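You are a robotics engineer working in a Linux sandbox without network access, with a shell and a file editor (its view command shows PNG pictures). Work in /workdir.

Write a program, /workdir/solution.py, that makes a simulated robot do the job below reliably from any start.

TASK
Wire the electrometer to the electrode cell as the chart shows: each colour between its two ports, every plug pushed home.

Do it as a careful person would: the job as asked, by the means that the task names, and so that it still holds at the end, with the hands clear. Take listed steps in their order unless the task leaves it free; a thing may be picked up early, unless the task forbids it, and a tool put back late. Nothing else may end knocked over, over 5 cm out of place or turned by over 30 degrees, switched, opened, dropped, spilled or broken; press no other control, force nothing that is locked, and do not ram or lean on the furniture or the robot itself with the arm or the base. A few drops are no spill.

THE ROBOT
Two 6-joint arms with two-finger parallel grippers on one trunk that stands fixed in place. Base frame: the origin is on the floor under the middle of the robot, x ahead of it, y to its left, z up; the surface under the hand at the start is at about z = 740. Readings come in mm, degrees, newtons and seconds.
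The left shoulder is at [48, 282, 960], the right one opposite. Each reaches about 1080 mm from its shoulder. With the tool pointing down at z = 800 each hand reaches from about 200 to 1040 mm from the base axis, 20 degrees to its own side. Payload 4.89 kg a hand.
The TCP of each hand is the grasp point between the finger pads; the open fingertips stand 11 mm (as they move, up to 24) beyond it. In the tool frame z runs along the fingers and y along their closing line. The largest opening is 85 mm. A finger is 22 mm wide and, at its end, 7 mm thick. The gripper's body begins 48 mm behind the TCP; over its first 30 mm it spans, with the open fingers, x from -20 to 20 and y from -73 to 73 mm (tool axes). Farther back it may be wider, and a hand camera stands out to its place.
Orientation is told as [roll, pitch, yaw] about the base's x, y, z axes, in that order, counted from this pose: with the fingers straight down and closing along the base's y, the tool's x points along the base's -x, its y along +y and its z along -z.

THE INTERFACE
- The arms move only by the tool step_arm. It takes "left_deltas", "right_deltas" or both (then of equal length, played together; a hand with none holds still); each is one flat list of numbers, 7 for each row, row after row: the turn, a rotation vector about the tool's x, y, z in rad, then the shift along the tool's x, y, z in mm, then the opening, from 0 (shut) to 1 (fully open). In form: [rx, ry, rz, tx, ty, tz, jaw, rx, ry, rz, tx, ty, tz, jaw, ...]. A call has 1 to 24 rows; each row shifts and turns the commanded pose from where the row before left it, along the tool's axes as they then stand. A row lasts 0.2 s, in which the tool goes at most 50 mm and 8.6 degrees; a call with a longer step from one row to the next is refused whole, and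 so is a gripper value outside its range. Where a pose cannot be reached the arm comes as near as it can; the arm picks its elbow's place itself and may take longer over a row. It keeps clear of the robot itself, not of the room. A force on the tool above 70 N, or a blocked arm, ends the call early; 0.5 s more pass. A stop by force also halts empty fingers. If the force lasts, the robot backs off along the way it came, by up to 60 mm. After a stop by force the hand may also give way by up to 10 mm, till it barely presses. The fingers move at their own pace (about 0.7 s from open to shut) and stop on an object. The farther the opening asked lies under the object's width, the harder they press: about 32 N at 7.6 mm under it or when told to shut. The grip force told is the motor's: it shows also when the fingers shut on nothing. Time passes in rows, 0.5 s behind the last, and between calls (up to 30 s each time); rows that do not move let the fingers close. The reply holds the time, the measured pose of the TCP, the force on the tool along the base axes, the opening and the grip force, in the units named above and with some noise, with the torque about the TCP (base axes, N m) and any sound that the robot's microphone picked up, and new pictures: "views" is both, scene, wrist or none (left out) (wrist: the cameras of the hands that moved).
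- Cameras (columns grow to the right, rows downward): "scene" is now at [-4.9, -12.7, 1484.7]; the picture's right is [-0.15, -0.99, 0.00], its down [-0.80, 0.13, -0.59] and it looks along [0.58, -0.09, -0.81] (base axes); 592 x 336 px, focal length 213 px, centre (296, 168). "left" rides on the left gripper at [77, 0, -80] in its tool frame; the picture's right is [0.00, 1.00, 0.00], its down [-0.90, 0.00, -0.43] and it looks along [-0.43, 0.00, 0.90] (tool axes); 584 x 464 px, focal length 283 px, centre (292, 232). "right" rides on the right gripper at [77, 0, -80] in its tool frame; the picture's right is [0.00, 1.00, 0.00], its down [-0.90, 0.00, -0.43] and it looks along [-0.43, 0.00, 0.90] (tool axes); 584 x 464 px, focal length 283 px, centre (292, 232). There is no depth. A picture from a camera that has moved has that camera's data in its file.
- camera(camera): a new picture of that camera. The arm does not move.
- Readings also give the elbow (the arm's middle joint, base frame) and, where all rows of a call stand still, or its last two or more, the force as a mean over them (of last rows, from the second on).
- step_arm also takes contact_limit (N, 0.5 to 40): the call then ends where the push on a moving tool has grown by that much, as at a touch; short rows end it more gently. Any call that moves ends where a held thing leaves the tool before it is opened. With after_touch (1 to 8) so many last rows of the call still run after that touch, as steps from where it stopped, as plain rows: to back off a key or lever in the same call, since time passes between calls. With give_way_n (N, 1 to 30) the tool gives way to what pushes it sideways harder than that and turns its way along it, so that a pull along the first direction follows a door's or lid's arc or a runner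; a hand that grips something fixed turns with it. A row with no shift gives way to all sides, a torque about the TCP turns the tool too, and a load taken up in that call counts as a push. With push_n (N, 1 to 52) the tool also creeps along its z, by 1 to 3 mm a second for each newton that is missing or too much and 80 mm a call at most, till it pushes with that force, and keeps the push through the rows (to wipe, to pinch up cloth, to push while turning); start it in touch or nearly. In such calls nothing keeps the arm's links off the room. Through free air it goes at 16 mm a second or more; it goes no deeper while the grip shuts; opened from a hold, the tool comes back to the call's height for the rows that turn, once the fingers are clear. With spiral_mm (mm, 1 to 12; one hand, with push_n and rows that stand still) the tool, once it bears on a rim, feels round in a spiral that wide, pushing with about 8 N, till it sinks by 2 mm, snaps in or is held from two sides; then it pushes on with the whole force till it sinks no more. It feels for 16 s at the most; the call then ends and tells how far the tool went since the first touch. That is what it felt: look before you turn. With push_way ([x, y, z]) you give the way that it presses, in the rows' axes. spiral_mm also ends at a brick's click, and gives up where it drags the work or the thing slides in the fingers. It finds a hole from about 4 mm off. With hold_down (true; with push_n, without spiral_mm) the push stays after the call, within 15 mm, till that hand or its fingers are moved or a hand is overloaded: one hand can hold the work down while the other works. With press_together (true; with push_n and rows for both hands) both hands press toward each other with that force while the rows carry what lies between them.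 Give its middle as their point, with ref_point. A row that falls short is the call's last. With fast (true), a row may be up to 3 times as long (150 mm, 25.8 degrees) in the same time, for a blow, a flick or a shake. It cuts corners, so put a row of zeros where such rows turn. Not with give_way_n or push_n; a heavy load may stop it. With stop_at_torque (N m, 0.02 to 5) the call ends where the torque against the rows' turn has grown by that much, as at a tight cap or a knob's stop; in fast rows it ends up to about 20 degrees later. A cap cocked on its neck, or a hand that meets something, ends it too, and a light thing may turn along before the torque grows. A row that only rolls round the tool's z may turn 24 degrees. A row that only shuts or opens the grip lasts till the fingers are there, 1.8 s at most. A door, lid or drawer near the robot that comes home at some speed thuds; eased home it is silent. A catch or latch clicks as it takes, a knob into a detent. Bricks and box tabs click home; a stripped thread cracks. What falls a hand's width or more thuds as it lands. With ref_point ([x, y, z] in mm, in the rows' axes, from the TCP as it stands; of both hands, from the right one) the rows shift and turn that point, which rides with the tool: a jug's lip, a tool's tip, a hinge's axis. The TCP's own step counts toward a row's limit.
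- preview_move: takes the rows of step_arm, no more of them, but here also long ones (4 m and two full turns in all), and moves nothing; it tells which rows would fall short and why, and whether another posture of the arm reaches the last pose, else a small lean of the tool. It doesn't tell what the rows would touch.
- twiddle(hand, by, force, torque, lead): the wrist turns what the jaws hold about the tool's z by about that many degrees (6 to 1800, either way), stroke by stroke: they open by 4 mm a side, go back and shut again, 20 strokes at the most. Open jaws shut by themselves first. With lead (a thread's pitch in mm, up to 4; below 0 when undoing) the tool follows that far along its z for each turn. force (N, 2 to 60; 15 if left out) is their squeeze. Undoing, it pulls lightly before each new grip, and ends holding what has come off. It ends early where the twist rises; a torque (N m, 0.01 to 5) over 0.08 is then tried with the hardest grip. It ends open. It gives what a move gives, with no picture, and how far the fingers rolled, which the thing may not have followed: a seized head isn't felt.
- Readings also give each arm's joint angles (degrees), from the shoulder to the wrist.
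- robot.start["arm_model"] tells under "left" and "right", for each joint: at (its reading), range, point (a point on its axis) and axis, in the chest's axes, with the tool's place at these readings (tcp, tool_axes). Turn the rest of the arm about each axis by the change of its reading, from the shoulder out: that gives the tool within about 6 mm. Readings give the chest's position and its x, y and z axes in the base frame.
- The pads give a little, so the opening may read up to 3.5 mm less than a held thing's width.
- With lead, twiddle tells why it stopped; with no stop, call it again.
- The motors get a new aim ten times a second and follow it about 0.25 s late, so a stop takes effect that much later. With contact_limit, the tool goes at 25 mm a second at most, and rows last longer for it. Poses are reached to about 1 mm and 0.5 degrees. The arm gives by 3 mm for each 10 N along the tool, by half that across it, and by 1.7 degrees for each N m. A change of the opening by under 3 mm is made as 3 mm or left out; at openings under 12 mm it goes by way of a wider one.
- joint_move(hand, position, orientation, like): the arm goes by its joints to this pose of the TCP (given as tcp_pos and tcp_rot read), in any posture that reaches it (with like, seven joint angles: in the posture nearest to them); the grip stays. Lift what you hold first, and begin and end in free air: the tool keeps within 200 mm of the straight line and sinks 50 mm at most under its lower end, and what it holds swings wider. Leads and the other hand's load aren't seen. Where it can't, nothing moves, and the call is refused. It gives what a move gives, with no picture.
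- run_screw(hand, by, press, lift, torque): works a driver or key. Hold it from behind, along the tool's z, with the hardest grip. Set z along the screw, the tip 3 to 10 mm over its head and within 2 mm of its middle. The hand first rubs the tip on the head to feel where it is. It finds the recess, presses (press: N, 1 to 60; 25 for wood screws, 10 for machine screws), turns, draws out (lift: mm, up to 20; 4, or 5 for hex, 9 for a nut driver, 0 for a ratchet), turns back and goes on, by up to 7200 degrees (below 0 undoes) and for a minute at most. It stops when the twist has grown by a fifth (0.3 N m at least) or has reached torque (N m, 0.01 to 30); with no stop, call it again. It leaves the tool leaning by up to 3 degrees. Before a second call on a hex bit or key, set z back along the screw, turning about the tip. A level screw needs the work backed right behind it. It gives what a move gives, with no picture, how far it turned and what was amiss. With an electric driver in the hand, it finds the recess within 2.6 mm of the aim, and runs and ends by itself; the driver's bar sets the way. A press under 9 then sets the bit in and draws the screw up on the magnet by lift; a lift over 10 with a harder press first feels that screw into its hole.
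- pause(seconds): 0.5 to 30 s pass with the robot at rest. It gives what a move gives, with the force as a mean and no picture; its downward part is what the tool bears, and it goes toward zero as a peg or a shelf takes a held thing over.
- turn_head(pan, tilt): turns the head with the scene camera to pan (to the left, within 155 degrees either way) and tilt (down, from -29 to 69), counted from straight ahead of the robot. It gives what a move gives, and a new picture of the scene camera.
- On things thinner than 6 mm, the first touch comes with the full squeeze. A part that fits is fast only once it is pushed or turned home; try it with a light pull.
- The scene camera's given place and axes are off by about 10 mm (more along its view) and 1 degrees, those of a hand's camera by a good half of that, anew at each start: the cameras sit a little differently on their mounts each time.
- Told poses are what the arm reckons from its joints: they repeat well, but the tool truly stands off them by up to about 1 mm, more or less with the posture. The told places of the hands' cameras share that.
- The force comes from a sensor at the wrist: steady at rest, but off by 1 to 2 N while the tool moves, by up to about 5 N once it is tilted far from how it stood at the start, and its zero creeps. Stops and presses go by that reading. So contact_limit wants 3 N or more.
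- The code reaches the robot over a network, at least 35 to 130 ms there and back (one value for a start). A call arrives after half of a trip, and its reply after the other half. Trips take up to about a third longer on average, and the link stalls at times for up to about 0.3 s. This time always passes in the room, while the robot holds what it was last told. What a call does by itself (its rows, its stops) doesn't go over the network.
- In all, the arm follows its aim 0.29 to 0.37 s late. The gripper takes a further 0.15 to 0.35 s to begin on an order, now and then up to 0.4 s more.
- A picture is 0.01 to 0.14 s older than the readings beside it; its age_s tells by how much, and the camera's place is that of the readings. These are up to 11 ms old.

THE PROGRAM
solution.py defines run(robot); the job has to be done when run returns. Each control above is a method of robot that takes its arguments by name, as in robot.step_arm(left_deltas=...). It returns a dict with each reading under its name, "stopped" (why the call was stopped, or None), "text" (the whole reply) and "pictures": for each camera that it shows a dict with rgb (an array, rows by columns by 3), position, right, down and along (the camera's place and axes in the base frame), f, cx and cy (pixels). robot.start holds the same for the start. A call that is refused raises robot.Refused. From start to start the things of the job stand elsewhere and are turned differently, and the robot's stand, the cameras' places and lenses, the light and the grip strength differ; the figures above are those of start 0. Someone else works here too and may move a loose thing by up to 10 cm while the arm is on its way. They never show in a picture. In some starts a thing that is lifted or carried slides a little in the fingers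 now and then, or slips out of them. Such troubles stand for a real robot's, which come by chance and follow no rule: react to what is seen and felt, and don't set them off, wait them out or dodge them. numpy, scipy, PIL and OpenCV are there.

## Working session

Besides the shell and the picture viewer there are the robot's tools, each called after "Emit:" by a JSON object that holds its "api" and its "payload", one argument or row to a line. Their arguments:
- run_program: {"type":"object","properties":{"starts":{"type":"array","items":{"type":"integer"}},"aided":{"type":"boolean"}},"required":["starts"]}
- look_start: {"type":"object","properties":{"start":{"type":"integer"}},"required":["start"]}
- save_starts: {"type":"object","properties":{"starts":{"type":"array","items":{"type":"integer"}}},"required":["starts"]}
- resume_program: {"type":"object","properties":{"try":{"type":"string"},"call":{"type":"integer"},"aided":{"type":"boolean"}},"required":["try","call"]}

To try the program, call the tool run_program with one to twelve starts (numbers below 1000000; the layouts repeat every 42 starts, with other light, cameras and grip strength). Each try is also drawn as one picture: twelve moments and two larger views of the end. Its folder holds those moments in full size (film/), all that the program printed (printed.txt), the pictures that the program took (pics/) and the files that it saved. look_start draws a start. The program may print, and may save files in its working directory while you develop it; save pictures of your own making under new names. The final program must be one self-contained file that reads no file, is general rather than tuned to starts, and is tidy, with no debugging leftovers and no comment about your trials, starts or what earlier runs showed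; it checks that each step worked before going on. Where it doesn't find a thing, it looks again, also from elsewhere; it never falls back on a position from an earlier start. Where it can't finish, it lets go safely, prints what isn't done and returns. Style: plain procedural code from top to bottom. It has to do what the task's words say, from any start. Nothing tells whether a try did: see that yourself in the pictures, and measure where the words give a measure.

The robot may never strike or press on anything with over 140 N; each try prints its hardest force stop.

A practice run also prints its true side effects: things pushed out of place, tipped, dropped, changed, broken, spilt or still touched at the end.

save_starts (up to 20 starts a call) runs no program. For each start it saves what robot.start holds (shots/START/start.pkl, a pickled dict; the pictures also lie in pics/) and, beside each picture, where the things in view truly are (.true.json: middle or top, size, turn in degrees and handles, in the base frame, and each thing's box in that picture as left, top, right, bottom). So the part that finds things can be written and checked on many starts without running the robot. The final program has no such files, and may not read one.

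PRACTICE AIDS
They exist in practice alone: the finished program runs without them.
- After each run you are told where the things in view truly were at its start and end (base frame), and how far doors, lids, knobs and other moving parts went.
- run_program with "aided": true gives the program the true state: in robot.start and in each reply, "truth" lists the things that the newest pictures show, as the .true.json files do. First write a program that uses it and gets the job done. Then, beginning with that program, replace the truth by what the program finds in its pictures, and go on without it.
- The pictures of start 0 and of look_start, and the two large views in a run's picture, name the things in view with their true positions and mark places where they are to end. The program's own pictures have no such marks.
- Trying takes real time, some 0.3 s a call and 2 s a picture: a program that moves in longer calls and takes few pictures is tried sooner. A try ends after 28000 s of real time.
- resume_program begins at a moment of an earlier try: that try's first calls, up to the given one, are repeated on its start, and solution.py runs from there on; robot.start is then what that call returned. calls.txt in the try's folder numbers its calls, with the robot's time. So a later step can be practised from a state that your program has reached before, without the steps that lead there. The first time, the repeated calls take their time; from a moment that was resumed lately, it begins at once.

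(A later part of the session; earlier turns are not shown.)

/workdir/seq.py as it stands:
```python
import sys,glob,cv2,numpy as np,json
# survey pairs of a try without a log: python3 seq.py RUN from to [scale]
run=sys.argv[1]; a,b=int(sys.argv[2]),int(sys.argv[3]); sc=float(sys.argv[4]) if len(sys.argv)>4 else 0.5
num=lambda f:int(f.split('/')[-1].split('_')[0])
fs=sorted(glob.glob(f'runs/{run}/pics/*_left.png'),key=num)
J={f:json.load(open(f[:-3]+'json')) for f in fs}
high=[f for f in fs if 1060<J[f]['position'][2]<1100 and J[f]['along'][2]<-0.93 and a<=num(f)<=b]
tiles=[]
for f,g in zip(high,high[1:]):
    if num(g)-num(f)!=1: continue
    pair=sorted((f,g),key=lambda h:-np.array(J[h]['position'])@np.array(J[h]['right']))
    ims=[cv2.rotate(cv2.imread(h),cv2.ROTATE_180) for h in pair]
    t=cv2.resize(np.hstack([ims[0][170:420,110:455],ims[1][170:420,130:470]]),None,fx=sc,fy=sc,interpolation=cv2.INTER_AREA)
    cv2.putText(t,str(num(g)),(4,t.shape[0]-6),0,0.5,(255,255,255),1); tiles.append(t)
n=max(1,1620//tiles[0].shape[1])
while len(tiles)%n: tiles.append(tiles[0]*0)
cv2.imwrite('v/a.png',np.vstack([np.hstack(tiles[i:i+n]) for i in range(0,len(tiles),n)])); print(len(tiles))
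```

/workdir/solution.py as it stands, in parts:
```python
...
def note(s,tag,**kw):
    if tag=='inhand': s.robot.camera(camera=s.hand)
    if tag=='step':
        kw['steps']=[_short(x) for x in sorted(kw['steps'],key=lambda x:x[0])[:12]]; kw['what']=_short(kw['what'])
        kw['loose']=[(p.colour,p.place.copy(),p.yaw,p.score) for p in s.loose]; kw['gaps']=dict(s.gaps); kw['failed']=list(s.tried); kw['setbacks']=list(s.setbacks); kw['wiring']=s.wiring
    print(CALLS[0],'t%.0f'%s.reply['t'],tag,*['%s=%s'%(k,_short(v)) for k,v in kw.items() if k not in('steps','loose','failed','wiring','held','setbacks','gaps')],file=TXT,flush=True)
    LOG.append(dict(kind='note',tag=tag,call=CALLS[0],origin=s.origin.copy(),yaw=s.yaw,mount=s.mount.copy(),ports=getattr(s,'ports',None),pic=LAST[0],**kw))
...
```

Emit:
{"api": "run_program", "payload": {
  "starts": [1016,1020,1018,1022,1025,1026],
  "aided": true
}}

```text
start 1016: the program ran to its end; ended at 139 s after 34 calls; force stops 0; side effects: none; picture: runs/036_start1016/film.png
truly, at the start (base frame, mm): red test lead middle [771.0, 219.0, 743.0]; red plug middle [648.0, 115.0, 746.0], turned -57.0 degrees; red plug middle [626.0, 146.0, 746.0], turned 133.0 degrees; white test lead middle [491.0, -190.0, 743.0]; white plug middle [580.0, -54.0, 746.0], turned 131.0 degrees; white plug middle [607.0, -77.0, 746.0], turned 16.0 degrees; blue test lead middle [751.0, 147.0, 743.0]; blue plug middle [844.0, 277.0, 746.0], turned 129.0 degrees; blue plug middle [878.0, 252.0, 746.0], turned -40.0 degrees; green test lead middle [398.0, -83.0, 743.0]; green plug middle [510.0, 33.0, 746.0], turned 120.0 degrees; green plug middle [533.0, 6.0, 746.0], turned 5.0 degrees; yellow test lead middle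 [829.0, 121.0, 743.0]; yellow plug middle [726.0, -3.0, 746.0], turned 151.0 degrees; yellow plug middle [701.0, 23.0, 746.0], turned 141.0 degrees
truly, at the end (base frame, mm): red test lead middle [771.0, 219.0, 743.0]; red plug middle [648.0, 115.0, 746.0], turned -57.0 degrees; red plug middle [626.0, 146.0, 746.0], turned 133.0 degrees; white test lead middle [445.0, -223.0, 743.0]; white plug middle [558.0, -103.0, 747.0], turned 133.0 degrees; white plug middle [508.0, -81.0, 746.0], turned -28.0 degrees; blue test lead middle [751.0, 147.0, 743.0]; blue plug middle [844.0, 277.0, 746.0], turned 129.0 degrees; blue plug middle [878.0, 252.0, 746.0], turned -40.0 degrees; green test lead middle [398.0, -83.0, 743.0]; green plug middle [510.0, 33.0, 746.0], turned 120.0 degrees; green plug middle [533.0, 6.0, 746.0], turned 5.0 degrees; yellow test lead middle [829.0, 121.0, 743.0]; yellow plug middle [726.0, -3.0, 746.0], turned 151.0 degrees; yellow plug middle [701.0, 23.0, 746.0], turned 141.0 degrees; dial thermometer middle [1000.0, 271.0, 791.0], turned -135.0 degrees
2 white [ -73. -102.    6.] 95
[([-72.0, -153.0], 92), ([-61.0, -151.0], 95)] []
move_plug 33 [(12.0, 0.0, 10)] None
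[([-122.0, -172.0], 105), ([-72.0, -153.0], 93)] []
move_plug 7 [(21.0, 5.0, 1)] 9
real 119 cpu 16

start 1020: the program ran to its end; ended at 75 s after 22 calls; force stops 0; side effects: rw green lead a on the floor; rw green lead b on the floor; picture: runs/036_start1020/film.png
truly, at the start (base frame, mm): red test lead middle [414.0, 680.0, 743.0]; red plug middle [432.0, 520.0, 746.0], turned -8.0 degrees; red plug middle [396.0, 520.0, 746.0], turned -168.0 degrees; white test lead middle [547.0, 241.0, 743.0]; white plug middle [495.0, 394.0, 746.0], turned -174.0 degrees; white plug middle [530.0, 401.0, 746.0], turned 53.0 degrees; blue test lead middle [429.0, 596.0, 743.0]; blue plug middle [420.0, 757.0, 746.0], turned 161.0 degrees; blue plug middle [456.0, 755.0, 746.0], turned 6.0 degrees; green test lead middle [339.0, 270.0, 710.0]; green plug middle [381.0, 418.0, 747.0], turned -26.0 degrees; green plug middle [414.0, 398.0, 747.0], turned -31.0 degrees; yellow test lead middle [527.0, 696.0, 743.0]; yellow plug middle [555.0, 537.0, 746.0], turned -162.0 degrees; yellow plug middle [519.0, 534.0, 746.0], turned -170.0 degrees
truly, at the end (base frame, mm): red test lead middle [414.0, 680.0, 743.0]; red plug middle [432.0, 520.0, 746.0], turned -8.0 degrees; red plug middle [396.0, 520.0, 746.0], turned -168.0 degrees; white test lead middle [547.0, 241.0, 743.0]; white plug middle [495.0, 394.0, 746.0], turned -174.0 degrees; white plug middle [530.0, 401.0, 746.0], turned 53.0 degrees; blue test lead middle [429.0, 596.0, 743.0]; blue plug middle [420.0, 757.0, 746.0], turned 161.0 degrees; blue plug middle [456.0, 755.0, 746.0], turned 6.0 degrees; green test lead middle [335.0, 461.0, 3.0]; green plug middle [290.0, 293.0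, 7.0], turned -36.0 degrees; green plug middle [138.0, 468.0, 7.0], turned 101.0 degrees; yellow test lead middle [527.0, 696.0, 743.0]; yellow plug middle [555.0, 537.0, 746.0], turned -162.0 degrees; yellow plug middle [519.0, 534.0, 746.0], turned -170.0 degrees; dial thermometer middle [566.0, 899.0, 791.0], turned -90.0 degrees
3 green [-195.  -67.    6.] 62
[] []
no steps
real 66 cpu 11

start 1018: the program ran to its end; ended at 124 s after 28 calls; force stops 0; side effects: none; picture: runs/036_start1018/film.png
truly, at the start (base frame, mm): red test lead middle [826.0, 320.0, 743.0]; red plug middle [719.0, 202.0, 746.0], turned -55.0 degrees; red plug middle [696.0, 229.0, 746.0], turned 136.0 degrees; white test lead middle [563.0, -77.0, 743.0]; white plug middle [665.0, 51.0, 746.0], turned 134.0 degrees; white plug middle [686.0, 24.0, 746.0], turned 139.0 degrees; blue test lead middle [788.0, 186.0, 743.0]; blue plug middle [888.0, 312.0, 746.0], turned 115.0 degrees; blue plug middle [916.0, 286.0, 747.0], turned 166.0 degrees; green test lead middle [479.0, -150.0, 745.0]; green plug middle [548.0, -1.0, 746.0], turned 147.0 degrees; green plug middle [575.0, -24.0, 746.0], turned -27.0 degrees; yellow test lead middle [861.0, 198.0, 743.0]; yellow plug middle [774.0, 60.0, 746.0], turned -176.0 degrees; yellow plug middle [749.0, 85.0, 746.0], turned 134.0 degrees
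truly, at the end (base frame, mm): red test lead middle [826.0, 320.0, 743.0]; red plug middle [719.0, 202.0, 746.0], turned -55.0 degrees; red plug middle [696.0, 229.0, 746.0], turned 136.0 degrees; white test lead middle [549.0, -62.0, 744.0]; white plug middle [664.0, 50.0, 747.0], turned 129.0 degrees; white plug middle [686.0, 24.0, 747.0], turned 130.0 degrees; blue test lead middle [788.0, 186.0, 743.0]; blue plug middle [888.0, 312.0, 746.0], turned 115.0 degrees; blue plug middle [916.0, 286.0, 747.0], turned 166.0 degrees; green test lead middle [466.0, -128.0, 745.0]; green plug middle [532.0, 23.0, 747.0], turned 140.0 degrees; green plug middle [570.0, -8.0, 747.0], turned -32.0 degrees; yellow test lead middle [861.0, 198.0, 743.0]; yellow plug middle [774.0, 60.0, 746.0], turned -176.0 degrees; yellow plug middle [749.0, 85.0, 746.0], turned 134.0 degrees; dial thermometer middle [1035.0, 307.0, 791.0], turned -135.0 degrees
5 green [-133. -136.    6.] 105
[([-125.0, -138.0], 106), ([-139.0, -136.0], 104)] []
move_plug 56 [(12.0, 0.0, 12)] None
[([-130.0, -127.0], 102), ([-178.0, -132.0], 99)] []
move_plug -3 [(21.0, 5.0, 1)] 6
real 124 cpu 15

start 1022: the program ran to its end; ended at 116 s after 25 calls; force stops 0; side effects: none; picture: runs/036_start1022/film.png
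truly, at the start (base frame, mm): red test lead middle [379.0, 778.0, 743.0]; red plug middle [416.0, 621.0, 746.0], turned -1.0 degrees; red plug middle [380.0, 617.0, 746.0], turned -164.0 degrees; white test lead middle [449.0, 220.0, 744.0]; white plug middle [506.0, 371.0, 746.0], turned 159.0 degrees; white plug middle [541.0, 353.0, 746.0], turned 150.0 degrees; blue test lead middle [479.0, 638.0, 743.0]; blue plug middle [454.0, 797.0, 746.0], turned 164.0 degrees; blue plug middle [490.0, 799.0, 746.0], turned 6.0 degrees; green test lead middle [420.0, 254.0, 744.0]; green plug middle [398.0, 414.0, 746.0], turned 3.0 degrees; green plug middle [434.0, 416.0, 746.0], turned 3.0 degrees; yellow test lead middle [518.0, 762.0, 744.0]; yellow plug middle [557.0, 613.0, 746.0], turned -177.0 degrees; yellow plug middle [521.0, 615.0, 746.0], turned 179.0 degrees
truly, at the end (base frame, mm): red test lead middle [379.0, 778.0, 743.0]; red plug middle [416.0, 621.0, 746.0], turned -1.0 degrees; red plug middle [380.0, 617.0, 746.0], turned -164.0 degrees; white test lead middle [448.0, 221.0, 744.0]; white plug middle [506.0, 371.0, 746.0], turned 160.0 degrees; white plug middle [541.0, 353.0, 747.0], turned 150.0 degrees; blue test lead middle [479.0, 638.0, 743.0]; blue plug middle [454.0, 797.0, 746.0], turned 164.0 degrees; blue plug middle [490.0, 799.0, 746.0], turned 6.0 degrees; green test lead middle [432.0, 265.0, 744.0]; green plug middle [414.0, 420.0, 747.0], turned -4.0 degrees; green plug middle [469.0, 430.0, 746.0], turned 0.0 degrees; yellow test lead middle [518.0, 762.0, 744.0]; yellow plug middle [557.0, 613.0, 746.0], turned -177.0 degrees; yellow plug middle [521.0, 615.0, 746.0], turned 179.0 degrees; dial thermometer middle [566.0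, 899.0, 791.0], turned -90.0 degrees
5 green [-173.  -60.    6.] 92
[([-164.0, -59.0], 92), ([-177.0, -61.0], 92)] []
move_plug 32 [(12.0, 0.0, 12)] None
[([-176.0, -55.0], 85), ([-120.0, -45.0], 89)] []
move_plug 18 [(21.0, 5.0, 1)] 0
real 102 cpu 13

start 1025: the program ran to its end; ended at 132 s after 33 calls; force stops 0; side effects: none; picture: runs/036_start1025/film.png
truly, at the start (base frame, mm): red test lead middle [748.0, 371.0, 743.0]; red plug middle [645.0, 245.0, 746.0], turned -54.0 degrees; red plug middle [623.0, 273.0, 746.0], turned 134.0 degrees; white test lead middle [464.0, -63.0, 743.0]; white plug middle [580.0, 48.0, 746.0], turned 121.0 degrees; white plug middle [602.0, 20.0, 746.0], turned -12.0 degrees; blue test lead middle [698.0, 251.0, 743.0]; blue plug middle [806.0, 371.0, 746.0], turned 114.0 degrees; blue plug middle [830.0, 344.0, 746.0], turned -37.0 degrees; green test lead middle [350.0, -24.0, 743.0]; green plug middle [468.0, 86.0, 746.0], turned 121.0 degrees; green plug middle [489.0, 57.0, 746.0], turned -28.0 degrees; yellow test lead middle [782.0, 241.0, 743.0]; yellow plug middle [683.0, 112.0, 746.0], turned 155.0 degrees; yellow plug middle [657.0, 137.0, 746.0], turned 144.0 degrees
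truly, at the end (base frame, mm): red test lead middle [748.0, 371.0, 743.0]; red plug middle [645.0, 245.0, 746.0], turned -54.0 degrees; red plug middle [623.0, 273.0, 746.0], turned 134.0 degrees; white test lead middle [464.0, -63.0, 743.0]; white plug middle [580.0, 48.0, 746.0], turned 121.0 degrees; white plug middle [602.0, 20.0, 746.0], turned -12.0 degrees; blue test lead middle [698.0, 251.0, 743.0]; blue plug middle [806.0, 371.0, 746.0], turned 114.0 degrees; blue plug middle [830.0, 344.0, 746.0], turned -37.0 degrees; green test lead middle [308.0, -63.0, 742.0]; green plug middle [437.0, 45.0, 747.0], turned 124.0 degrees; green plug middle [451.0, -5.0, 746.0], turned 126.0 degrees; yellow test lead middle [782.0, 241.0, 743.0]; yellow plug middle [683.0, 112.0, 746.0], turned 155.0 degrees; yellow plug middle [657.0, 137.0, 746.0], turned 144.0 degrees; dial thermometer middle [965.0, 378.0, 791.0], turned -135.0 degrees
3 green [-153. -137.    6.] 82
[([-152.0, -187.0], 82), ([-164.0, -185.0], 82)] []
move_plug 32 [(12.0, 0.0, 12)] None
[([-119.0, -210.0], 81), ([-163.0, -184.0], 81)] []
move_plug 24 [(21.0, 5.0, 1)] 0
real 121 cpu 15

start 1026: the program ran to its end; ended at 137 s after 30 calls; force stops 0; side effects: none; picture: runs/036_start1026/film.png
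truly, at the start (base frame, mm): red test lead middle [393.0, 791.0, 743.0]; red plug middle [411.0, 631.0, 746.0], turned -8.0 degrees; red plug middle [375.0, 631.0, 746.0], turned -169.0 degrees; white test lead middle [535.0, 208.0, 743.0]; white plug middle [498.0, 358.0, 746.0], turned -161.0 degrees; white plug middle [531.0, 372.0, 746.0], turned 36.0 degrees; blue test lead middle [476.0, 639.0, 743.0]; blue plug middle [455.0, 799.0, 746.0], turned 166.0 degrees; blue plug middle [491.0, 800.0, 746.0], turned 10.0 degrees; green test lead middle [443.0, 243.0, 743.0]; green plug middle [394.0, 397.0, 746.0], turned -175.0 degrees; green plug middle [429.0, 404.0, 746.0], turned 52.0 degrees; yellow test lead middle [540.0, 670.0, 743.0]; yellow plug middle [556.0, 509.0, 746.0], turned -167.0 degrees; yellow plug middle [520.0, 510.0, 746.0], turned -174.0 degrees; air filter middle [480.0, 933.0, 760.0], turned -90.0 degrees
truly, at the end (base frame, mm): red test lead middle [393.0, 791.0, 743.0]; red plug middle [411.0, 631.0, 746.0], turned -8.0 degrees; red plug middle [375.0, 631.0, 746.0], turned -169.0 degrees; white test lead middle [535.0, 208.0, 743.0]; white plug middle [497.0, 358.0, 746.0], turned -161.0 degrees; white plug middle [531.0, 372.0, 746.0], turned 36.0 degrees; blue test lead middle [476.0, 639.0, 743.0]; blue plug middle [455.0, 799.0, 746.0], turned 166.0 degrees; blue plug middle [491.0, 800.0, 746.0], turned 10.0 degrees; green test lead middle [451.0, 240.0, 743.0]; green plug middle [409.0, 379.0, 747.0], turned 0.0 degrees; green plug middle [460.0, 415.0, 746.0], turned 16.0 degrees; yellow test lead middle [540.0, 670.0, 743.0]; yellow plug middle [556.0, 509.0, 746.0], turned -167.0 degrees; yellow plug middle [520.0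, 510.0, 746.0], turned -174.0 degrees; dial thermometer middle [565.0, 899.0, 791.0], turned -90.0 degrees
3 green [-178.  -74.    6.] 101
[([-161.0, -123.0], 101), ([-173.0, -125.0], 101)] []
move_plug 32 [(12.0, 0.0, 12)] None
[([-181.0, -96.0], 84), ([-130.0, -60.0], 91)] []
move_plug 9 [(21.0, 5.0, 1)] 0
real 127 cpu 13
```

```bash
cd /workdir && python3 final.py && cp solution.py v/final_4.py && cp -r src v/src_final4 && grep -c "note(" solution.py
```

```text
unused top: set()
attrs never read: set()
1494 lines; longest 120 ; over 120: 0
0
```

Emit:
{"api": "run_program", "payload": {
  "starts": [1058,1062,1073,1075,1076,1078,1079,1080,1082,1086,1090,1091],
  "aided": false
}}

```text
start 1058: the program ran to its end; ended at 1733 s after 307 calls; force stops 0; side effects: none; picture: runs/037_start1058/film.png
truly, at the start (base frame, mm): red test lead middle [771.0, 219.0, 743.0]; red plug middle [648.0, 115.0, 746.0], turned -57.0 degrees; red plug middle [626.0, 146.0, 746.0], turned 133.0 degrees; white test lead middle [491.0, -190.0, 743.0]; white plug middle [580.0, -55.0, 746.0], turned 131.0 degrees; white plug middle [607.0, -77.0, 746.0], turned 16.0 degrees; blue test lead middle [751.0, 147.0, 743.0]; blue plug middle [844.0, 276.0, 746.0], turned 129.0 degrees; blue plug middle [878.0, 252.0, 746.0], turned -40.0 degrees; green test lead middle [398.0, -83.0, 743.0]; green plug middle [510.0, 33.0, 746.0], turned 120.0 degrees; green plug middle [533.0, 6.0, 746.0], turned 5.0 degrees; yellow test lead middle [829.0, 121.0, 743.0]; yellow plug middle [726.0, -3.0, 746.0], turned 151.0 degrees; yellow plug middle [701.0, 22.0, 746.0], turned 141.0 degrees
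truly, at the end (base frame, mm): red test lead middle [634.0, 28.0, 754.0]; red plug middle [832.0, 87.0, 778.0], turned 42.0 degrees; red plug middle [580.0, -165.0, 778.0], turned 44.0 degrees; white test lead middle [582.0, -26.0, 760.0]; white plug middle [771.0, 26.0, 778.0], turned 42.0 degrees; white plug middle [550.0, -195.0, 778.0], turned 46.0 degrees; blue test lead middle [683.0, 69.0, 755.0]; blue plug middle [672.0, -73.0, 778.0], turned 37.0 degrees; blue plug middle [802.0, 57.0, 778.0], turned -132.0 degrees; green test lead middle [662.0, 100.0, 758.0]; green plug middle [863.0, 117.0, 778.0], turned 43.0 degrees; green plug middle [641.0, -104.0, 778.0], turned 29.0 degrees; yellow test lead middle [694.0, 3.0, 772.0]; yellow plug middle [611.0, -134.0, 778.0], turned 45.0 degrees; yellow plug middle [741.0, -4.0, 778.0], turned -135.0 degrees
All ten plugs are home.

start 1062: the program ran to its end; ended at 2600 s after 388 calls; force stops 1, the hardest at 70 N; side effects: none; picture: runs/037_start1062/film.png
truly, at the start (base frame, mm): red test lead middle [413.0, 681.0, 743.0]; red plug middle [432.0, 520.0, 746.0], turned -8.0 degrees; red plug middle [396.0, 520.0, 746.0], turned -168.0 degrees; white test lead middle [547.0, 241.0, 743.0]; white plug middle [495.0, 394.0, 746.0], turned -174.0 degrees; white plug middle [530.0, 401.0, 746.0], turned 53.0 degrees; blue test lead middle [429.0, 596.0, 743.0]; blue plug middle [420.0, 757.0, 746.0], turned 161.0 degrees; blue plug middle [455.0, 755.0, 746.0], turned 6.0 degrees; green test lead middle [339.0, 270.0, 710.0]; green plug middle [381.0, 418.0, 747.0], turned -26.0 degrees; green plug middle [414.0, 398.0, 747.0], turned -31.0 degrees; yellow test lead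 middle [527.0, 696.0, 743.0]; yellow plug middle [555.0, 537.0, 746.0], turned -162.0 degrees; yellow plug middle [519.0, 534.0, 746.0], turned -170.0 degrees; dial thermometer middle [565.0, 899.0, 791.0], turned -90.0 degrees
truly, at the end (base frame, mm): red test lead middle [499.0, 423.0, 763.0]; red plug middle [577.0, 650.0, 778.0], turned 89.0 degrees; white test lead middle [486.0, 430.0, 775.0]; white plug middle [577.0, 564.0, 778.0], turned 91.0 degrees; blue test lead middle [485.0, 471.0, 762.0]; blue plug middle [577.0, 607.0, 778.0], turned -87.0 degrees; blue plug middle [577.0, 423.0, 778.0], turned 78.0 degrees; green test lead middle [496.0, 525.0, 781.0]; green plug middle [577.0, 693.0, 778.0], turned -90.0 degrees; green plug middle [576.0, 380.0, 778.0], turned -8.0 degrees; yellow test lead middle [501.0, 420.0, 763.0]; yellow plug middle [576.0, 521.0, 778.0], turned 89.0 degrees; yellow plug middle [577.0, 337.0, 778.0], turned 90.0 degrees
All ten plugs are home.

start 1073: the program ran to its end; ended at 1104 s after 193 calls; force stops 0; side effects: none; picture: runs/037_start1073/film.png
truly, at the start (base frame, mm): red test lead middle [845.0, 252.0, 745.0]; red plug middle [704.0, 180.0, 750.0], turned -69.0 degrees; red plug middle [684.0, 217.0, 747.0], turned -69.0 degrees; white test lead middle [572.0, -22.0, 743.0]; white plug middle [718.0, 47.0, 746.0], turned 99.0 degrees; white plug middle [730.0, 13.0, 746.0], turned -17.0 degrees; blue test lead middle [817.0, 253.0, 744.0]; blue plug middle [935.0, 362.0, 746.0], turned -50.0 degrees; blue plug middle [958.0, 333.0, 747.0], turned 173.0 degrees; green test lead middle [453.0, 14.0, 736.0]; green plug middle [577.0, 116.0, 746.0], turned -58.0 degrees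; green plug middle [596.0, 85.0, 746.0], turned -58.0 degrees; yellow test lead middle [910.0, 210.0, 744.0]; yellow plug middle [805.0, 83.0, 746.0], turned 137.0 degrees; yellow plug middle [785.0, 114.0, 746.0], turned 130.0 degrees
truly, at the end (base frame, mm): red test lead middle [710.0, 95.0, 757.0]; red plug middle [651.0, -94.0, 778.0], turned 44.0 degrees; white test lead middle [651.0, 73.0, 765.0]; white plug middle [842.0, 97.0, 778.0], turned -131.0 degrees; white plug middle [621.0, -124.0, 778.0], turned 44.0 degrees; blue test lead middle [723.0, 109.0, 760.0]; blue plug middle [743.0, -2.0, 778.0], turned 43.0 degrees; blue plug middle [873.0, 127.0, 778.0], turned -135.0 degrees; green test lead middle [765.0, 109.0, 775.0]; green plug middle [712.0, -33.0, 778.0], turned 45.0 degrees; yellow test lead middle [709.0, 97.0, 757.0]; yellow plug middle [812.0, 67.0, 778.0], turned 47.0 degrees; yellow plug middle [682.0, -64.0, 778.0], turned 44.0 degrees
All ten plugs are home.

start 1075: the program ran to its end; ended at 1161 s after 198 calls; force stops 0; side effects: none; picture: runs/037_start1075/film.png
truly, at the start (base frame, mm): red test lead middle [762.0, 274.0, 743.0]; red plug middle [667.0, 143.0, 746.0], turned -54.0 degrees; red plug middle [641.0, 167.0, 746.0], turned 152.0 degrees; white test lead middle [546.0, -150.0, 743.0]; white plug middle [639.0, -27.0, 746.0], turned 148.0 degrees; white plug middle [670.0, -44.0, 746.0], turned -14.0 degrees; blue test lead middle [787.0, 173.0, 744.0]; blue plug middle [881.0, 305.0, 746.0], turned -31.0 degrees; blue plug middle [891.0, 294.0, 746.0], turned -33.0 degrees; green test lead middle [475.0, -5.0, 743.0]; green plug middle [608.0, 87.0, 746.0], turned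 106.0 degrees; green plug middle [625.0, 55.0, 746.0], turned -22.0 degrees; yellow test lead middle [799.0, 186.0, 743.0]; yellow plug middle [755.0, 32.0, 746.0], turned 170.0 degrees; yellow plug middle [721.0, 44.0, 746.0], turned 162.0 degrees
truly, at the end (base frame, mm): red test lead middle [653.0, 63.0, 758.0]; red plug middle [868.0, 122.0, 778.0], turned -66.0 degrees; red plug middle [616.0, -129.0, 778.0], turned 39.0 degrees; white test lead middle [640.0, -45.0, 753.0]; white plug middle [586.0, -160.0, 778.0], turned 46.0 degrees; white plug middle [807.0, 62.0, 778.0], turned 41.0 degrees; blue test lead middle [686.0, 84.0, 757.0]; blue plug middle [837.0, 92.0, 778.0], turned 44.0 degrees; blue plug middle [707.0, -38.0, 778.0], turned -135.0 degrees; green test lead middle [687.0, 94.0, 760.0]; green plug middle [898.0, 153.0, 778.0], turned 44.0 degrees; green plug middle [677.0, -68.0, 778.0], turned 42.0 degrees; yellow test lead middle [668.0, 21.0, 768.0]; yellow plug middle [646.0, -99.0, 778.0], turned 44.0 degrees; yellow plug middle [776.0, 31.0, 778.0], turned 45.0 degrees
All ten plugs are home.

start 1076: the program ran to its end; ended at 3905 s after 589 calls; force stops 0; side effects: none; picture: runs/037_start1076/film.png
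truly, at the start (base frame, mm): red test lead middle [756.0, 240.0, 743.0]; red plug middle [642.0, 124.0, 746.0], turned -59.0 degrees; red plug middle [622.0, 153.0, 746.0], turned 130.0 degrees; white test lead middle [395.0, -167.0, 745.0]; white plug middle [534.0, -97.0, 746.0], turned -71.0 degrees; white plug middle [555.0, -120.0, 746.0], turned -69.0 degrees; blue test lead middle [718.0, 127.0, 743.0]; blue plug middle [824.0, 250.0, 746.0], turned 107.0 degrees; blue plug middle [848.0, 224.0, 747.0], turned -84.0 degrees; green test lead middle [389.0, -145.0, 743.0]; green plug middle [482.0, -13.0, 746.0], turned -40.0 degrees; green plug middle [509.0, -38.0, 746.0], turned 132.0 degrees; yellow test lead middle [764.0, 101.0, 743.0]; yellow plug middle [675.0, -34.0, 746.0], turned 168.0 degrees; yellow plug middle [647.0, -11.0, 746.0], turned 148.0 degrees; dial thermometer middle [965.0, 236.0, 791.0], turned -135.0 degrees
truly, at the end (base frame, mm): red test lead middle [580.0, 5.0, 752.0]; red plug middle [797.0, 52.0, 778.0], turned 43.0 degrees; white test lead middle [557.0, -55.0, 763.0]; white plug middle [736.0, -9.0, 778.0], turned -135.0 degrees; white plug middle [515.0, -230.0, 778.0], turned -135.0 degrees; blue test lead middle [620.0, -62.0, 782.0]; blue plug middle [766.0, 21.0, 778.0], turned 47.0 degrees; blue plug middle [636.0, -109.0, 778.0], turned -128.0 degrees; green test lead middle [636.0, 41.0, 768.0]; green plug middle [827.0, 83.0, 778.0], turned 40.0 degrees; green plug middle [606.0, -139.0, 778.0], turned -136.0 degrees; yellow test lead middle [572.0, -70.0, 773.0]; yellow plug middle [705.0, -40.0, 778.0], turned 21.0 degrees; yellow plug middle [576.0, -170.0, 778.0], turned 43.0 degrees
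All ten plugs are home.

start 1078: the program ran to its end; ended at 1625 s after 294 calls; force stops 0; side effects: none; picture: runs/037_start1078/film.png
truly, at the start (base frame, mm): red test lead middle [489.0, 587.0, 743.0]; red plug middle [474.0, 426.0, 746.0], turned -20.0 degrees; red plug middle [439.0, 433.0, 746.0], turned -178.0 degrees; white test lead middle [572.0, 108.0, 743.0]; white plug middle [571.0, 270.0, 746.0], turned 168.0 degrees; white plug middle [607.0, 266.0, 746.0], turned 34.0 degrees; blue test lead middle [564.0, 580.0, 745.0]; blue plug middle [637.0, 720.0, 746.0], turned 148.0 degrees; blue plug middle [669.0, 705.0, 746.0], turned -20.0 degrees; green test lead middle [406.0, 130.0, 734.0]; green plug middle [446.0, 285.0, 746.0], turned -24.0 degrees; green plug middle [479.0, 271.0, 746.0], turned -24.0 degrees; yellow test lead middle [567.0, 671.0, 743.0]; yellow plug middle [598.0, 535.0, 746.0], turned -176.0 degrees; yellow plug middle [563.0, 539.0, 746.0], turned 179.0 degrees; dial thermometer middle [616.0, 799.0, 791.0], turned -90.0 degrees
truly, at the end (base frame, mm): red test lead middle [510.0, 353.0, 758.0]; red plug middle [627.0, 550.0, 778.0], turned -87.0 degrees; red plug middle [627.0, 194.0, 778.0], turned -87.0 degrees; white test lead middle [529.0, 320.0, 760.0]; white plug middle [627.0, 151.0, 778.0], turned 87.0 degrees; white plug middle [627.0, 464.0, 778.0], turned 84.0 degrees; blue test lead middle [498.0, 424.0, 754.0]; blue plug middle [627.0, 507.0, 778.0], turned 85.0 degrees; blue plug middle [627.0, 323.0, 778.0], turned -89.0 degrees; green test lead middle [492.0, 424.0, 760.0]; green plug middle [627.0, 593.0, 778.0], turned -90.0 degrees; green plug middle [627.0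, 280.0, 778.0], turned -90.0 degrees; yellow test lead middle [547.0, 351.0, 768.0]; yellow plug middle [627.0, 237.0, 778.0], turned 88.0 degrees; yellow plug middle [627.0, 421.0, 778.0], turned 87.0 degrees
All ten plugs are home.

start 1079: the program ran to its end; ended at 1973 s after 282 calls; force stops 0; side effects: none; picture: runs/037_start1079/film.png
truly, at the start (base frame, mm): red test lead middle [782.0, 234.0, 743.0]; red plug middle [665.0, 123.0, 746.0], turned -56.0 degrees; red plug middle [643.0, 151.0, 746.0], turned 145.0 degrees; white test lead middle [544.0, -154.0, 743.0]; white plug middle [622.0, -14.0, 746.0], turned 142.0 degrees; white plug middle [652.0, -33.0, 746.0], turned 119.0 degrees; blue test lead middle [752.0, 151.0, 743.0]; blue plug middle [853.0, 277.0, 747.0], turned -112.0 degrees; blue plug middle [878.0, 252.0, 746.0], turned -32.0 degrees; green test lead middle [532.0, -124.0, 746.0]; green plug middle [568.0, 33.0, 746.0], turned -17.0 degrees; green plug middle [598.0, 20.0, 746.0], turned -29.0 degrees; yellow test lead middle [855.0, 153.0, 743.0]; yellow plug middle [748.0, 32.0, 746.0], turned 156.0 degrees; yellow plug middle [724.0, 59.0, 746.0], turned 142.0 degrees
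truly, at the end (base frame, mm): red test lead middle [649.0, 13.0, 757.0]; red plug middle [581.0, -165.0, 778.0], turned -133.0 degrees; red plug middle [832.0, 87.0, 778.0], turned -132.0 degrees; white test lead middle [567.0, 9.0, 757.0]; white plug middle [771.0, 26.0, 778.0], turned -131.0 degrees; white plug middle [550.0, -195.0, 778.0], turned 44.0 degrees; blue test lead middle [707.0, 29.0, 757.0]; blue plug middle [802.0, 57.0, 778.0], turned 44.0 degrees; blue plug middle [672.0, -73.0, 778.0], turned 44.0 degrees; green test lead middle [646.0, 81.0, 758.0]; green plug middle [641.0, -104.0, 778.0], turned -136.0 degrees; green plug middle [863.0, 117.0, 778.0], turned 46.0 degrees; yellow test lead middle [607.0, 41.0, 763.0]; yellow plug middle [741.0, -4.0, 778.0], turned 54.0 degrees; yellow plug middle [611.0, -134.0, 778.0], turned -138.0 degrees
All ten plugs are home.

start 1080: the program ran to its end; ended at 5082 s after 794 calls; force stops 1, the hardest at 70 N; side effects: none; picture: runs/037_start1080/film.png
truly, at the start (base frame, mm): red test lead middle [408.0, 820.0, 743.0]; red plug middle [421.0, 664.0, 746.0], turned -32.0 degrees; red plug middle [389.0, 678.0, 746.0], turned 162.0 degrees; white test lead middle [520.0, 292.0, 743.0]; white plug middle [503.0, 453.0, 746.0], turned 173.0 degrees; white plug middle [539.0, 453.0, 746.0], turned 40.0 degrees; blue test lead middle [432.0, 610.0, 743.0]; blue plug middle [457.0, 744.0, 746.0], turned 174.0 degrees; blue plug middle [493.0, 747.0, 746.0], turned 11.0 degrees; green test lead middle [424.0, 334.0, 743.0]; green plug middle [412.0, 495.0, 746.0], turned 171.0 degrees; green plug middle [448.0, 493.0, 746.0], turned 169.0 degrees; yellow test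 lead middle [507.0, 702.0, 743.0]; yellow plug middle [569.0, 553.0, 746.0], turned -147.0 degrees; yellow plug middle [534.0, 543.0, 746.0], turned -156.0 degrees
truly, at the end (base frame, mm): red test lead middle [464.0, 498.0, 757.0]; red plug middle [577.0, 344.0, 778.0], turned 83.0 degrees; white test lead middle [443.0, 462.0, 753.0]; white plug middle [577.0, 301.0, 778.0], turned 89.0 degrees; blue test lead middle [466.0, 530.0, 761.0]; blue plug middle [575.0, 473.0, 778.0], turned -92.0 degrees; green test lead middle [508.0, 573.0, 765.0]; green plug middle [577.0, 430.0, 778.0], turned -90.0 degrees; yellow test lead middle [500.0, 501.0, 773.0]; yellow plug middle [483.0, 317.0, 749.0], turned 53.0 degrees
Not done, because no way was found to go on. Not home: the yellow plug for port 8 from the left.

start 1082: the program ran to its end; ended at 1274 s after 209 calls; force stops 0; side effects: none; picture: runs/037_start1082/film.png
truly, at the start (base frame, mm): red test lead middle [711.0, 184.0, 743.0]; red plug middle [604.0, 64.0, 746.0], turned -59.0 degrees; red plug middle [580.0, 90.0, 746.0], turned 147.0 degrees; white test lead middle [488.0, -241.0, 744.0]; white plug middle [581.0, -108.0, 746.0], turned -37.0 degrees; white plug middle [609.0, -142.0, 747.0], turned -71.0 degrees; blue test lead middle [693.0, 88.0, 743.0]; blue plug middle [791.0, 214.0, 746.0], turned 135.0 degrees; blue plug middle [818.0, 192.0, 746.0], turned -36.0 degrees; green test lead middle [411.0, -236.0, 743.0]; green plug middle [449.0, -76.0, 746.0], turned 98.0 degrees; green plug middle [483.0, -95.0, 746.0], turned -27.0 degrees; yellow test lead middle [770.0, 88.0, 743.0]; yellow plug middle [673.0, -42.0, 746.0], turned 159.0 degrees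; yellow plug middle [647.0, -17.0, 746.0], turned 146.0 degrees; dial thermometer middle [929.0, 201.0, 791.0], turned -135.0 degrees
truly, at the end (base frame, mm): red test lead middle [549.0, -35.0, 762.0]; red plug middle [510.0, -235.0, 778.0], turned -133.0 degrees; red plug middle [761.0, 16.0, 778.0], turned -132.0 degrees; white test lead middle [495.0, -69.0, 760.0]; white plug middle [479.0, -266.0, 778.0], turned -136.0 degrees; white plug middle [701.0, -44.0, 778.0], turned 51.0 degrees; blue test lead middle [590.0, -1.0, 764.0]; blue plug middle [601.0, -144.0, 778.0], turned 43.0 degrees; blue plug middle [731.0, -14.0, 778.0], turned 44.0 degrees; green test lead middle [588.0, 0.0, 763.0]; green plug middle [792.0, 47.0, 778.0], turned 44.0 degrees; green plug middle [571.0, -175.0, 778.0], turned 45.0 degrees; yellow test lead middle [607.0, -40.0, 767.0]; yellow plug middle [540.0, -205.0, 778.0], turned 45.0 degrees; yellow plug middle [670.0, -75.0, 778.0], turned 45.0 degrees
All ten plugs are home.

start 1086: the program ran to its end; ended at 1244 s after 214 calls; force stops 0; side effects: none; picture: runs/037_start1086/film.png
truly, at the start (base frame, mm): red test lead middle [401.0, 798.0, 727.0]; red plug middle [464.0, 654.0, 746.0], turned 22.0 degrees; red plug middle [430.0, 641.0, 746.0], turned 22.0 degrees; white test lead middle [541.0, 248.0, 743.0]; white plug middle [547.0, 409.0, 746.0], turned 165.0 degrees; white plug middle [582.0, 404.0, 746.0], turned 32.0 degrees; blue test lead middle [525.0, 655.0, 743.0]; blue plug middle [504.0, 816.0, 746.0], turned 165.0 degrees; blue plug middle [539.0, 817.0, 746.0], turned 11.0 degrees; green test lead middle [451.0, 217.0, 743.0]; green plug middle [426.0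, 376.0, 746.0], turned 176.0 degrees; green plug middle [461.0, 378.0, 746.0], turned 43.0 degrees; yellow test lead middle [586.0, 696.0, 743.0]; yellow plug middle [604.0, 535.0, 746.0], turned -170.0 degrees; yellow plug middle [568.0, 535.0, 746.0], turned -175.0 degrees
truly, at the end (base frame, mm): red test lead middle [560.0, 496.0, 790.0]; red plug middle [627.0, 650.0, 778.0], turned 90.0 degrees; white test lead middle [492.0, 408.0, 757.0]; white plug middle [627.0, 564.0, 778.0], turned 91.0 degrees; blue test lead middle [528.0, 567.0, 773.0]; blue plug middle [627.0, 607.0, 778.0], turned 90.0 degrees; blue plug middle [627.0, 423.0, 778.0], turned -91.0 degrees; green test lead middle [507.0, 522.0, 756.0]; green plug middle [627.0, 693.0, 778.0], turned 78.0 degrees; green plug middle [627.0, 380.0, 778.0], turned 86.0 degrees; yellow test lead middle [581.0, 506.0, 768.0]; yellow plug middle [627.0, 337.0, 778.0], turned 89.0 degrees; yellow plug middle [627.0, 521.0, 778.0], turned 90.0 degrees
All ten plugs are home.

start 1090: the program ran to its end; ended at 908 s after 163 calls; force stops 0; side effects: none; picture: runs/037_start1090/film.png
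truly, at the start (base frame, mm): red test lead middle [695.0, 274.0, 743.0]; red plug middle [601.0, 143.0, 746.0], turned -47.0 degrees; red plug middle [575.0, 166.0, 746.0], turned 153.0 degrees; white test lead middle [469.0, -128.0, 743.0]; white plug middle [555.0, 3.0, 746.0], turned 148.0 degrees; white plug middle [586.0, -14.0, 746.0], turned -15.0 degrees; blue test lead middle [609.0, 107.0, 743.0]; blue plug middle [712.0, 204.0, 746.0], turned 137.0 degrees; blue plug middle [742.0, 185.0, 746.0], turned -28.0 degrees; green test lead middle [311.0, -73.0, 740.0]; green plug middle [452.0, 5.0, 746.0], turned -68.0 degrees; green plug middle [465.0, -28.0, 746.0], turned -68.0 degrees; yellow test lead middle [787.0, 179.0, 743.0]; yellow plug middle [695.0, 51.0, 746.0], turned 153.0 degrees; yellow plug middle [665.0, 70.0, 746.0], turned 150.0 degrees; dial thermometer middle [929.0, 271.0, 791.0], turned -135.0 degrees
truly, at the end (base frame, mm): red test lead middle [554.0, 40.0, 755.0]; red plug middle [510.0, -165.0, 778.0], turned -132.0 degrees; white test lead middle [513.0, -54.0, 756.0]; white plug middle [701.0, 26.0, 778.0], turned 43.0 degrees; white plug middle [479.0, -195.0, 778.0], turned 45.0 degrees; blue test lead middle [577.0, 78.0, 758.0]; blue plug middle [731.0, 56.0, 778.0], turned -128.0 degrees; blue plug middle [601.0, -74.0, 778.0], turned 45.0 degrees; green test lead middle [580.0, 21.0, 762.0]; green plug middle [570.0, -104.0, 778.0], turned -133.0 degrees; yellow test lead middle [621.0, 22.0, 765.0]; yellow plug middle [540.0, -134.0, 778.0], turned 45.0 degrees; yellow plug middle [670.0, -4.0, 778.0], turned 44.0 degrees
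All ten plugs are home.

start 1091: the program ran to its end; ended at 2924 s after 484 calls; force stops 0; side effects: none; picture: runs/037_start1091/film.png
truly, at the start (base frame, mm): red test lead middle [788.0, 250.0, 743.0]; red plug middle [669.0, 141.0, 746.0], turned -67.0 degrees; red plug middle [648.0, 170.0, 746.0], turned 143.0 degrees; white test lead middle [480.0, -100.0, 744.0]; white plug middle [619.0, -16.0, 746.0], turned -65.0 degrees; white plug middle [634.0, -54.0, 746.0], turned -63.0 degrees; blue test lead middle [780.0, 169.0, 743.0]; blue plug middle [875.0, 300.0, 747.0], turned -113.0 degrees; blue plug middle [902.0, 275.0, 746.0], turned -26.0 degrees; green test lead middle [459.0, -136.0, 743.0]; green plug middle [519.0, 17.0, 746.0], turned 112.0 degrees; green plug middle [560.0, -11.0, 746.0], turned -12.0 degrees; yellow test lead middle [849.0, 149.0, 743.0]; yellow plug middle [744.0, 23.0, 746.0], turned 132.0 degrees; yellow plug middle [724.0, 53.0, 746.0], turned 128.0 degrees
truly, at the end (base frame, mm): red test lead middle [647.0, 61.0, 754.0]; red plug middle [616.0, -129.0, 778.0], turned 38.0 degrees; white test lead middle [617.0, 49.0, 756.0]; white plug middle [807.0, 62.0, 778.0], turned 45.0 degrees; white plug middle [586.0, -160.0, 778.0], turned 46.0 degrees; blue test lead middle [703.0, 81.0, 755.0]; blue plug middle [707.0, -38.0, 778.0], turned -127.0 degrees; blue plug middle [837.0, 92.0, 778.0], turned 35.0 degrees; green test lead middle [699.0, 128.0, 755.0]; green plug middle [677.0, -69.0, 778.0], turned 44.0 degrees; yellow test lead middle [698.0, 17.0, 769.0]; yellow plug middle [646.0, -99.0, 778.0], turned 45.0 degrees; yellow plug middle [776.0, 31.0, 778.0], turned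 45.0 degrees
All ten plugs are home.
```

```bash
cd /workdir && cat ends.py && python3 ends.py 037_start1058 037_start1062 037_start1073 037_start1075 037_start1076 037_start1078 037_start1079 037_start1080 037_start1082 037_start1086 037_start1090 037_start1091 && cp v/a.png v/b.png && python3 seq.py 037_start1080 0 2000 0.39
```

```text
import sys,glob,cv2,numpy as np,json
# the last two survey pictures of each try, cropped to the ports
tiles=[]
for run in sys.argv[1:]:
    fs=sorted(glob.glob(f'runs/{run}/pics/*_left.png'),key=lambda f:int(f.split('/')[-1].split('_')[0]))
    high=[f for f in fs if json.load(open(f[:-3]+'json'))['position'][2]>1050][-2:]
    ims=[cv2.imread(f) for f in high]
    ys=[np.array(json.load(open(f[:-3]+'json'))['position'])@np.array(json.load(open(f[:-3]+'json'))['right']) for f in high]
    ims=[cv2.rotate(im,cv2.ROTATE_180) for _,im in sorted(zip(ys,ims),key=lambda p:-p[0])]
    t=np.hstack([ims[0][150:340,210:480],ims[1][150:340,100:370]])
    cv2.putText(t,run,(4,184),0,0.45,(255,255,255),1); tiles.append(t)
while len(tiles)%3: tiles.append(tiles[0]*0)
cv2.imwrite('v/a.png',np.vstack([np.hstack(tiles[i:i+3]) for i in range(0,len(tiles),3)]))
72
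```

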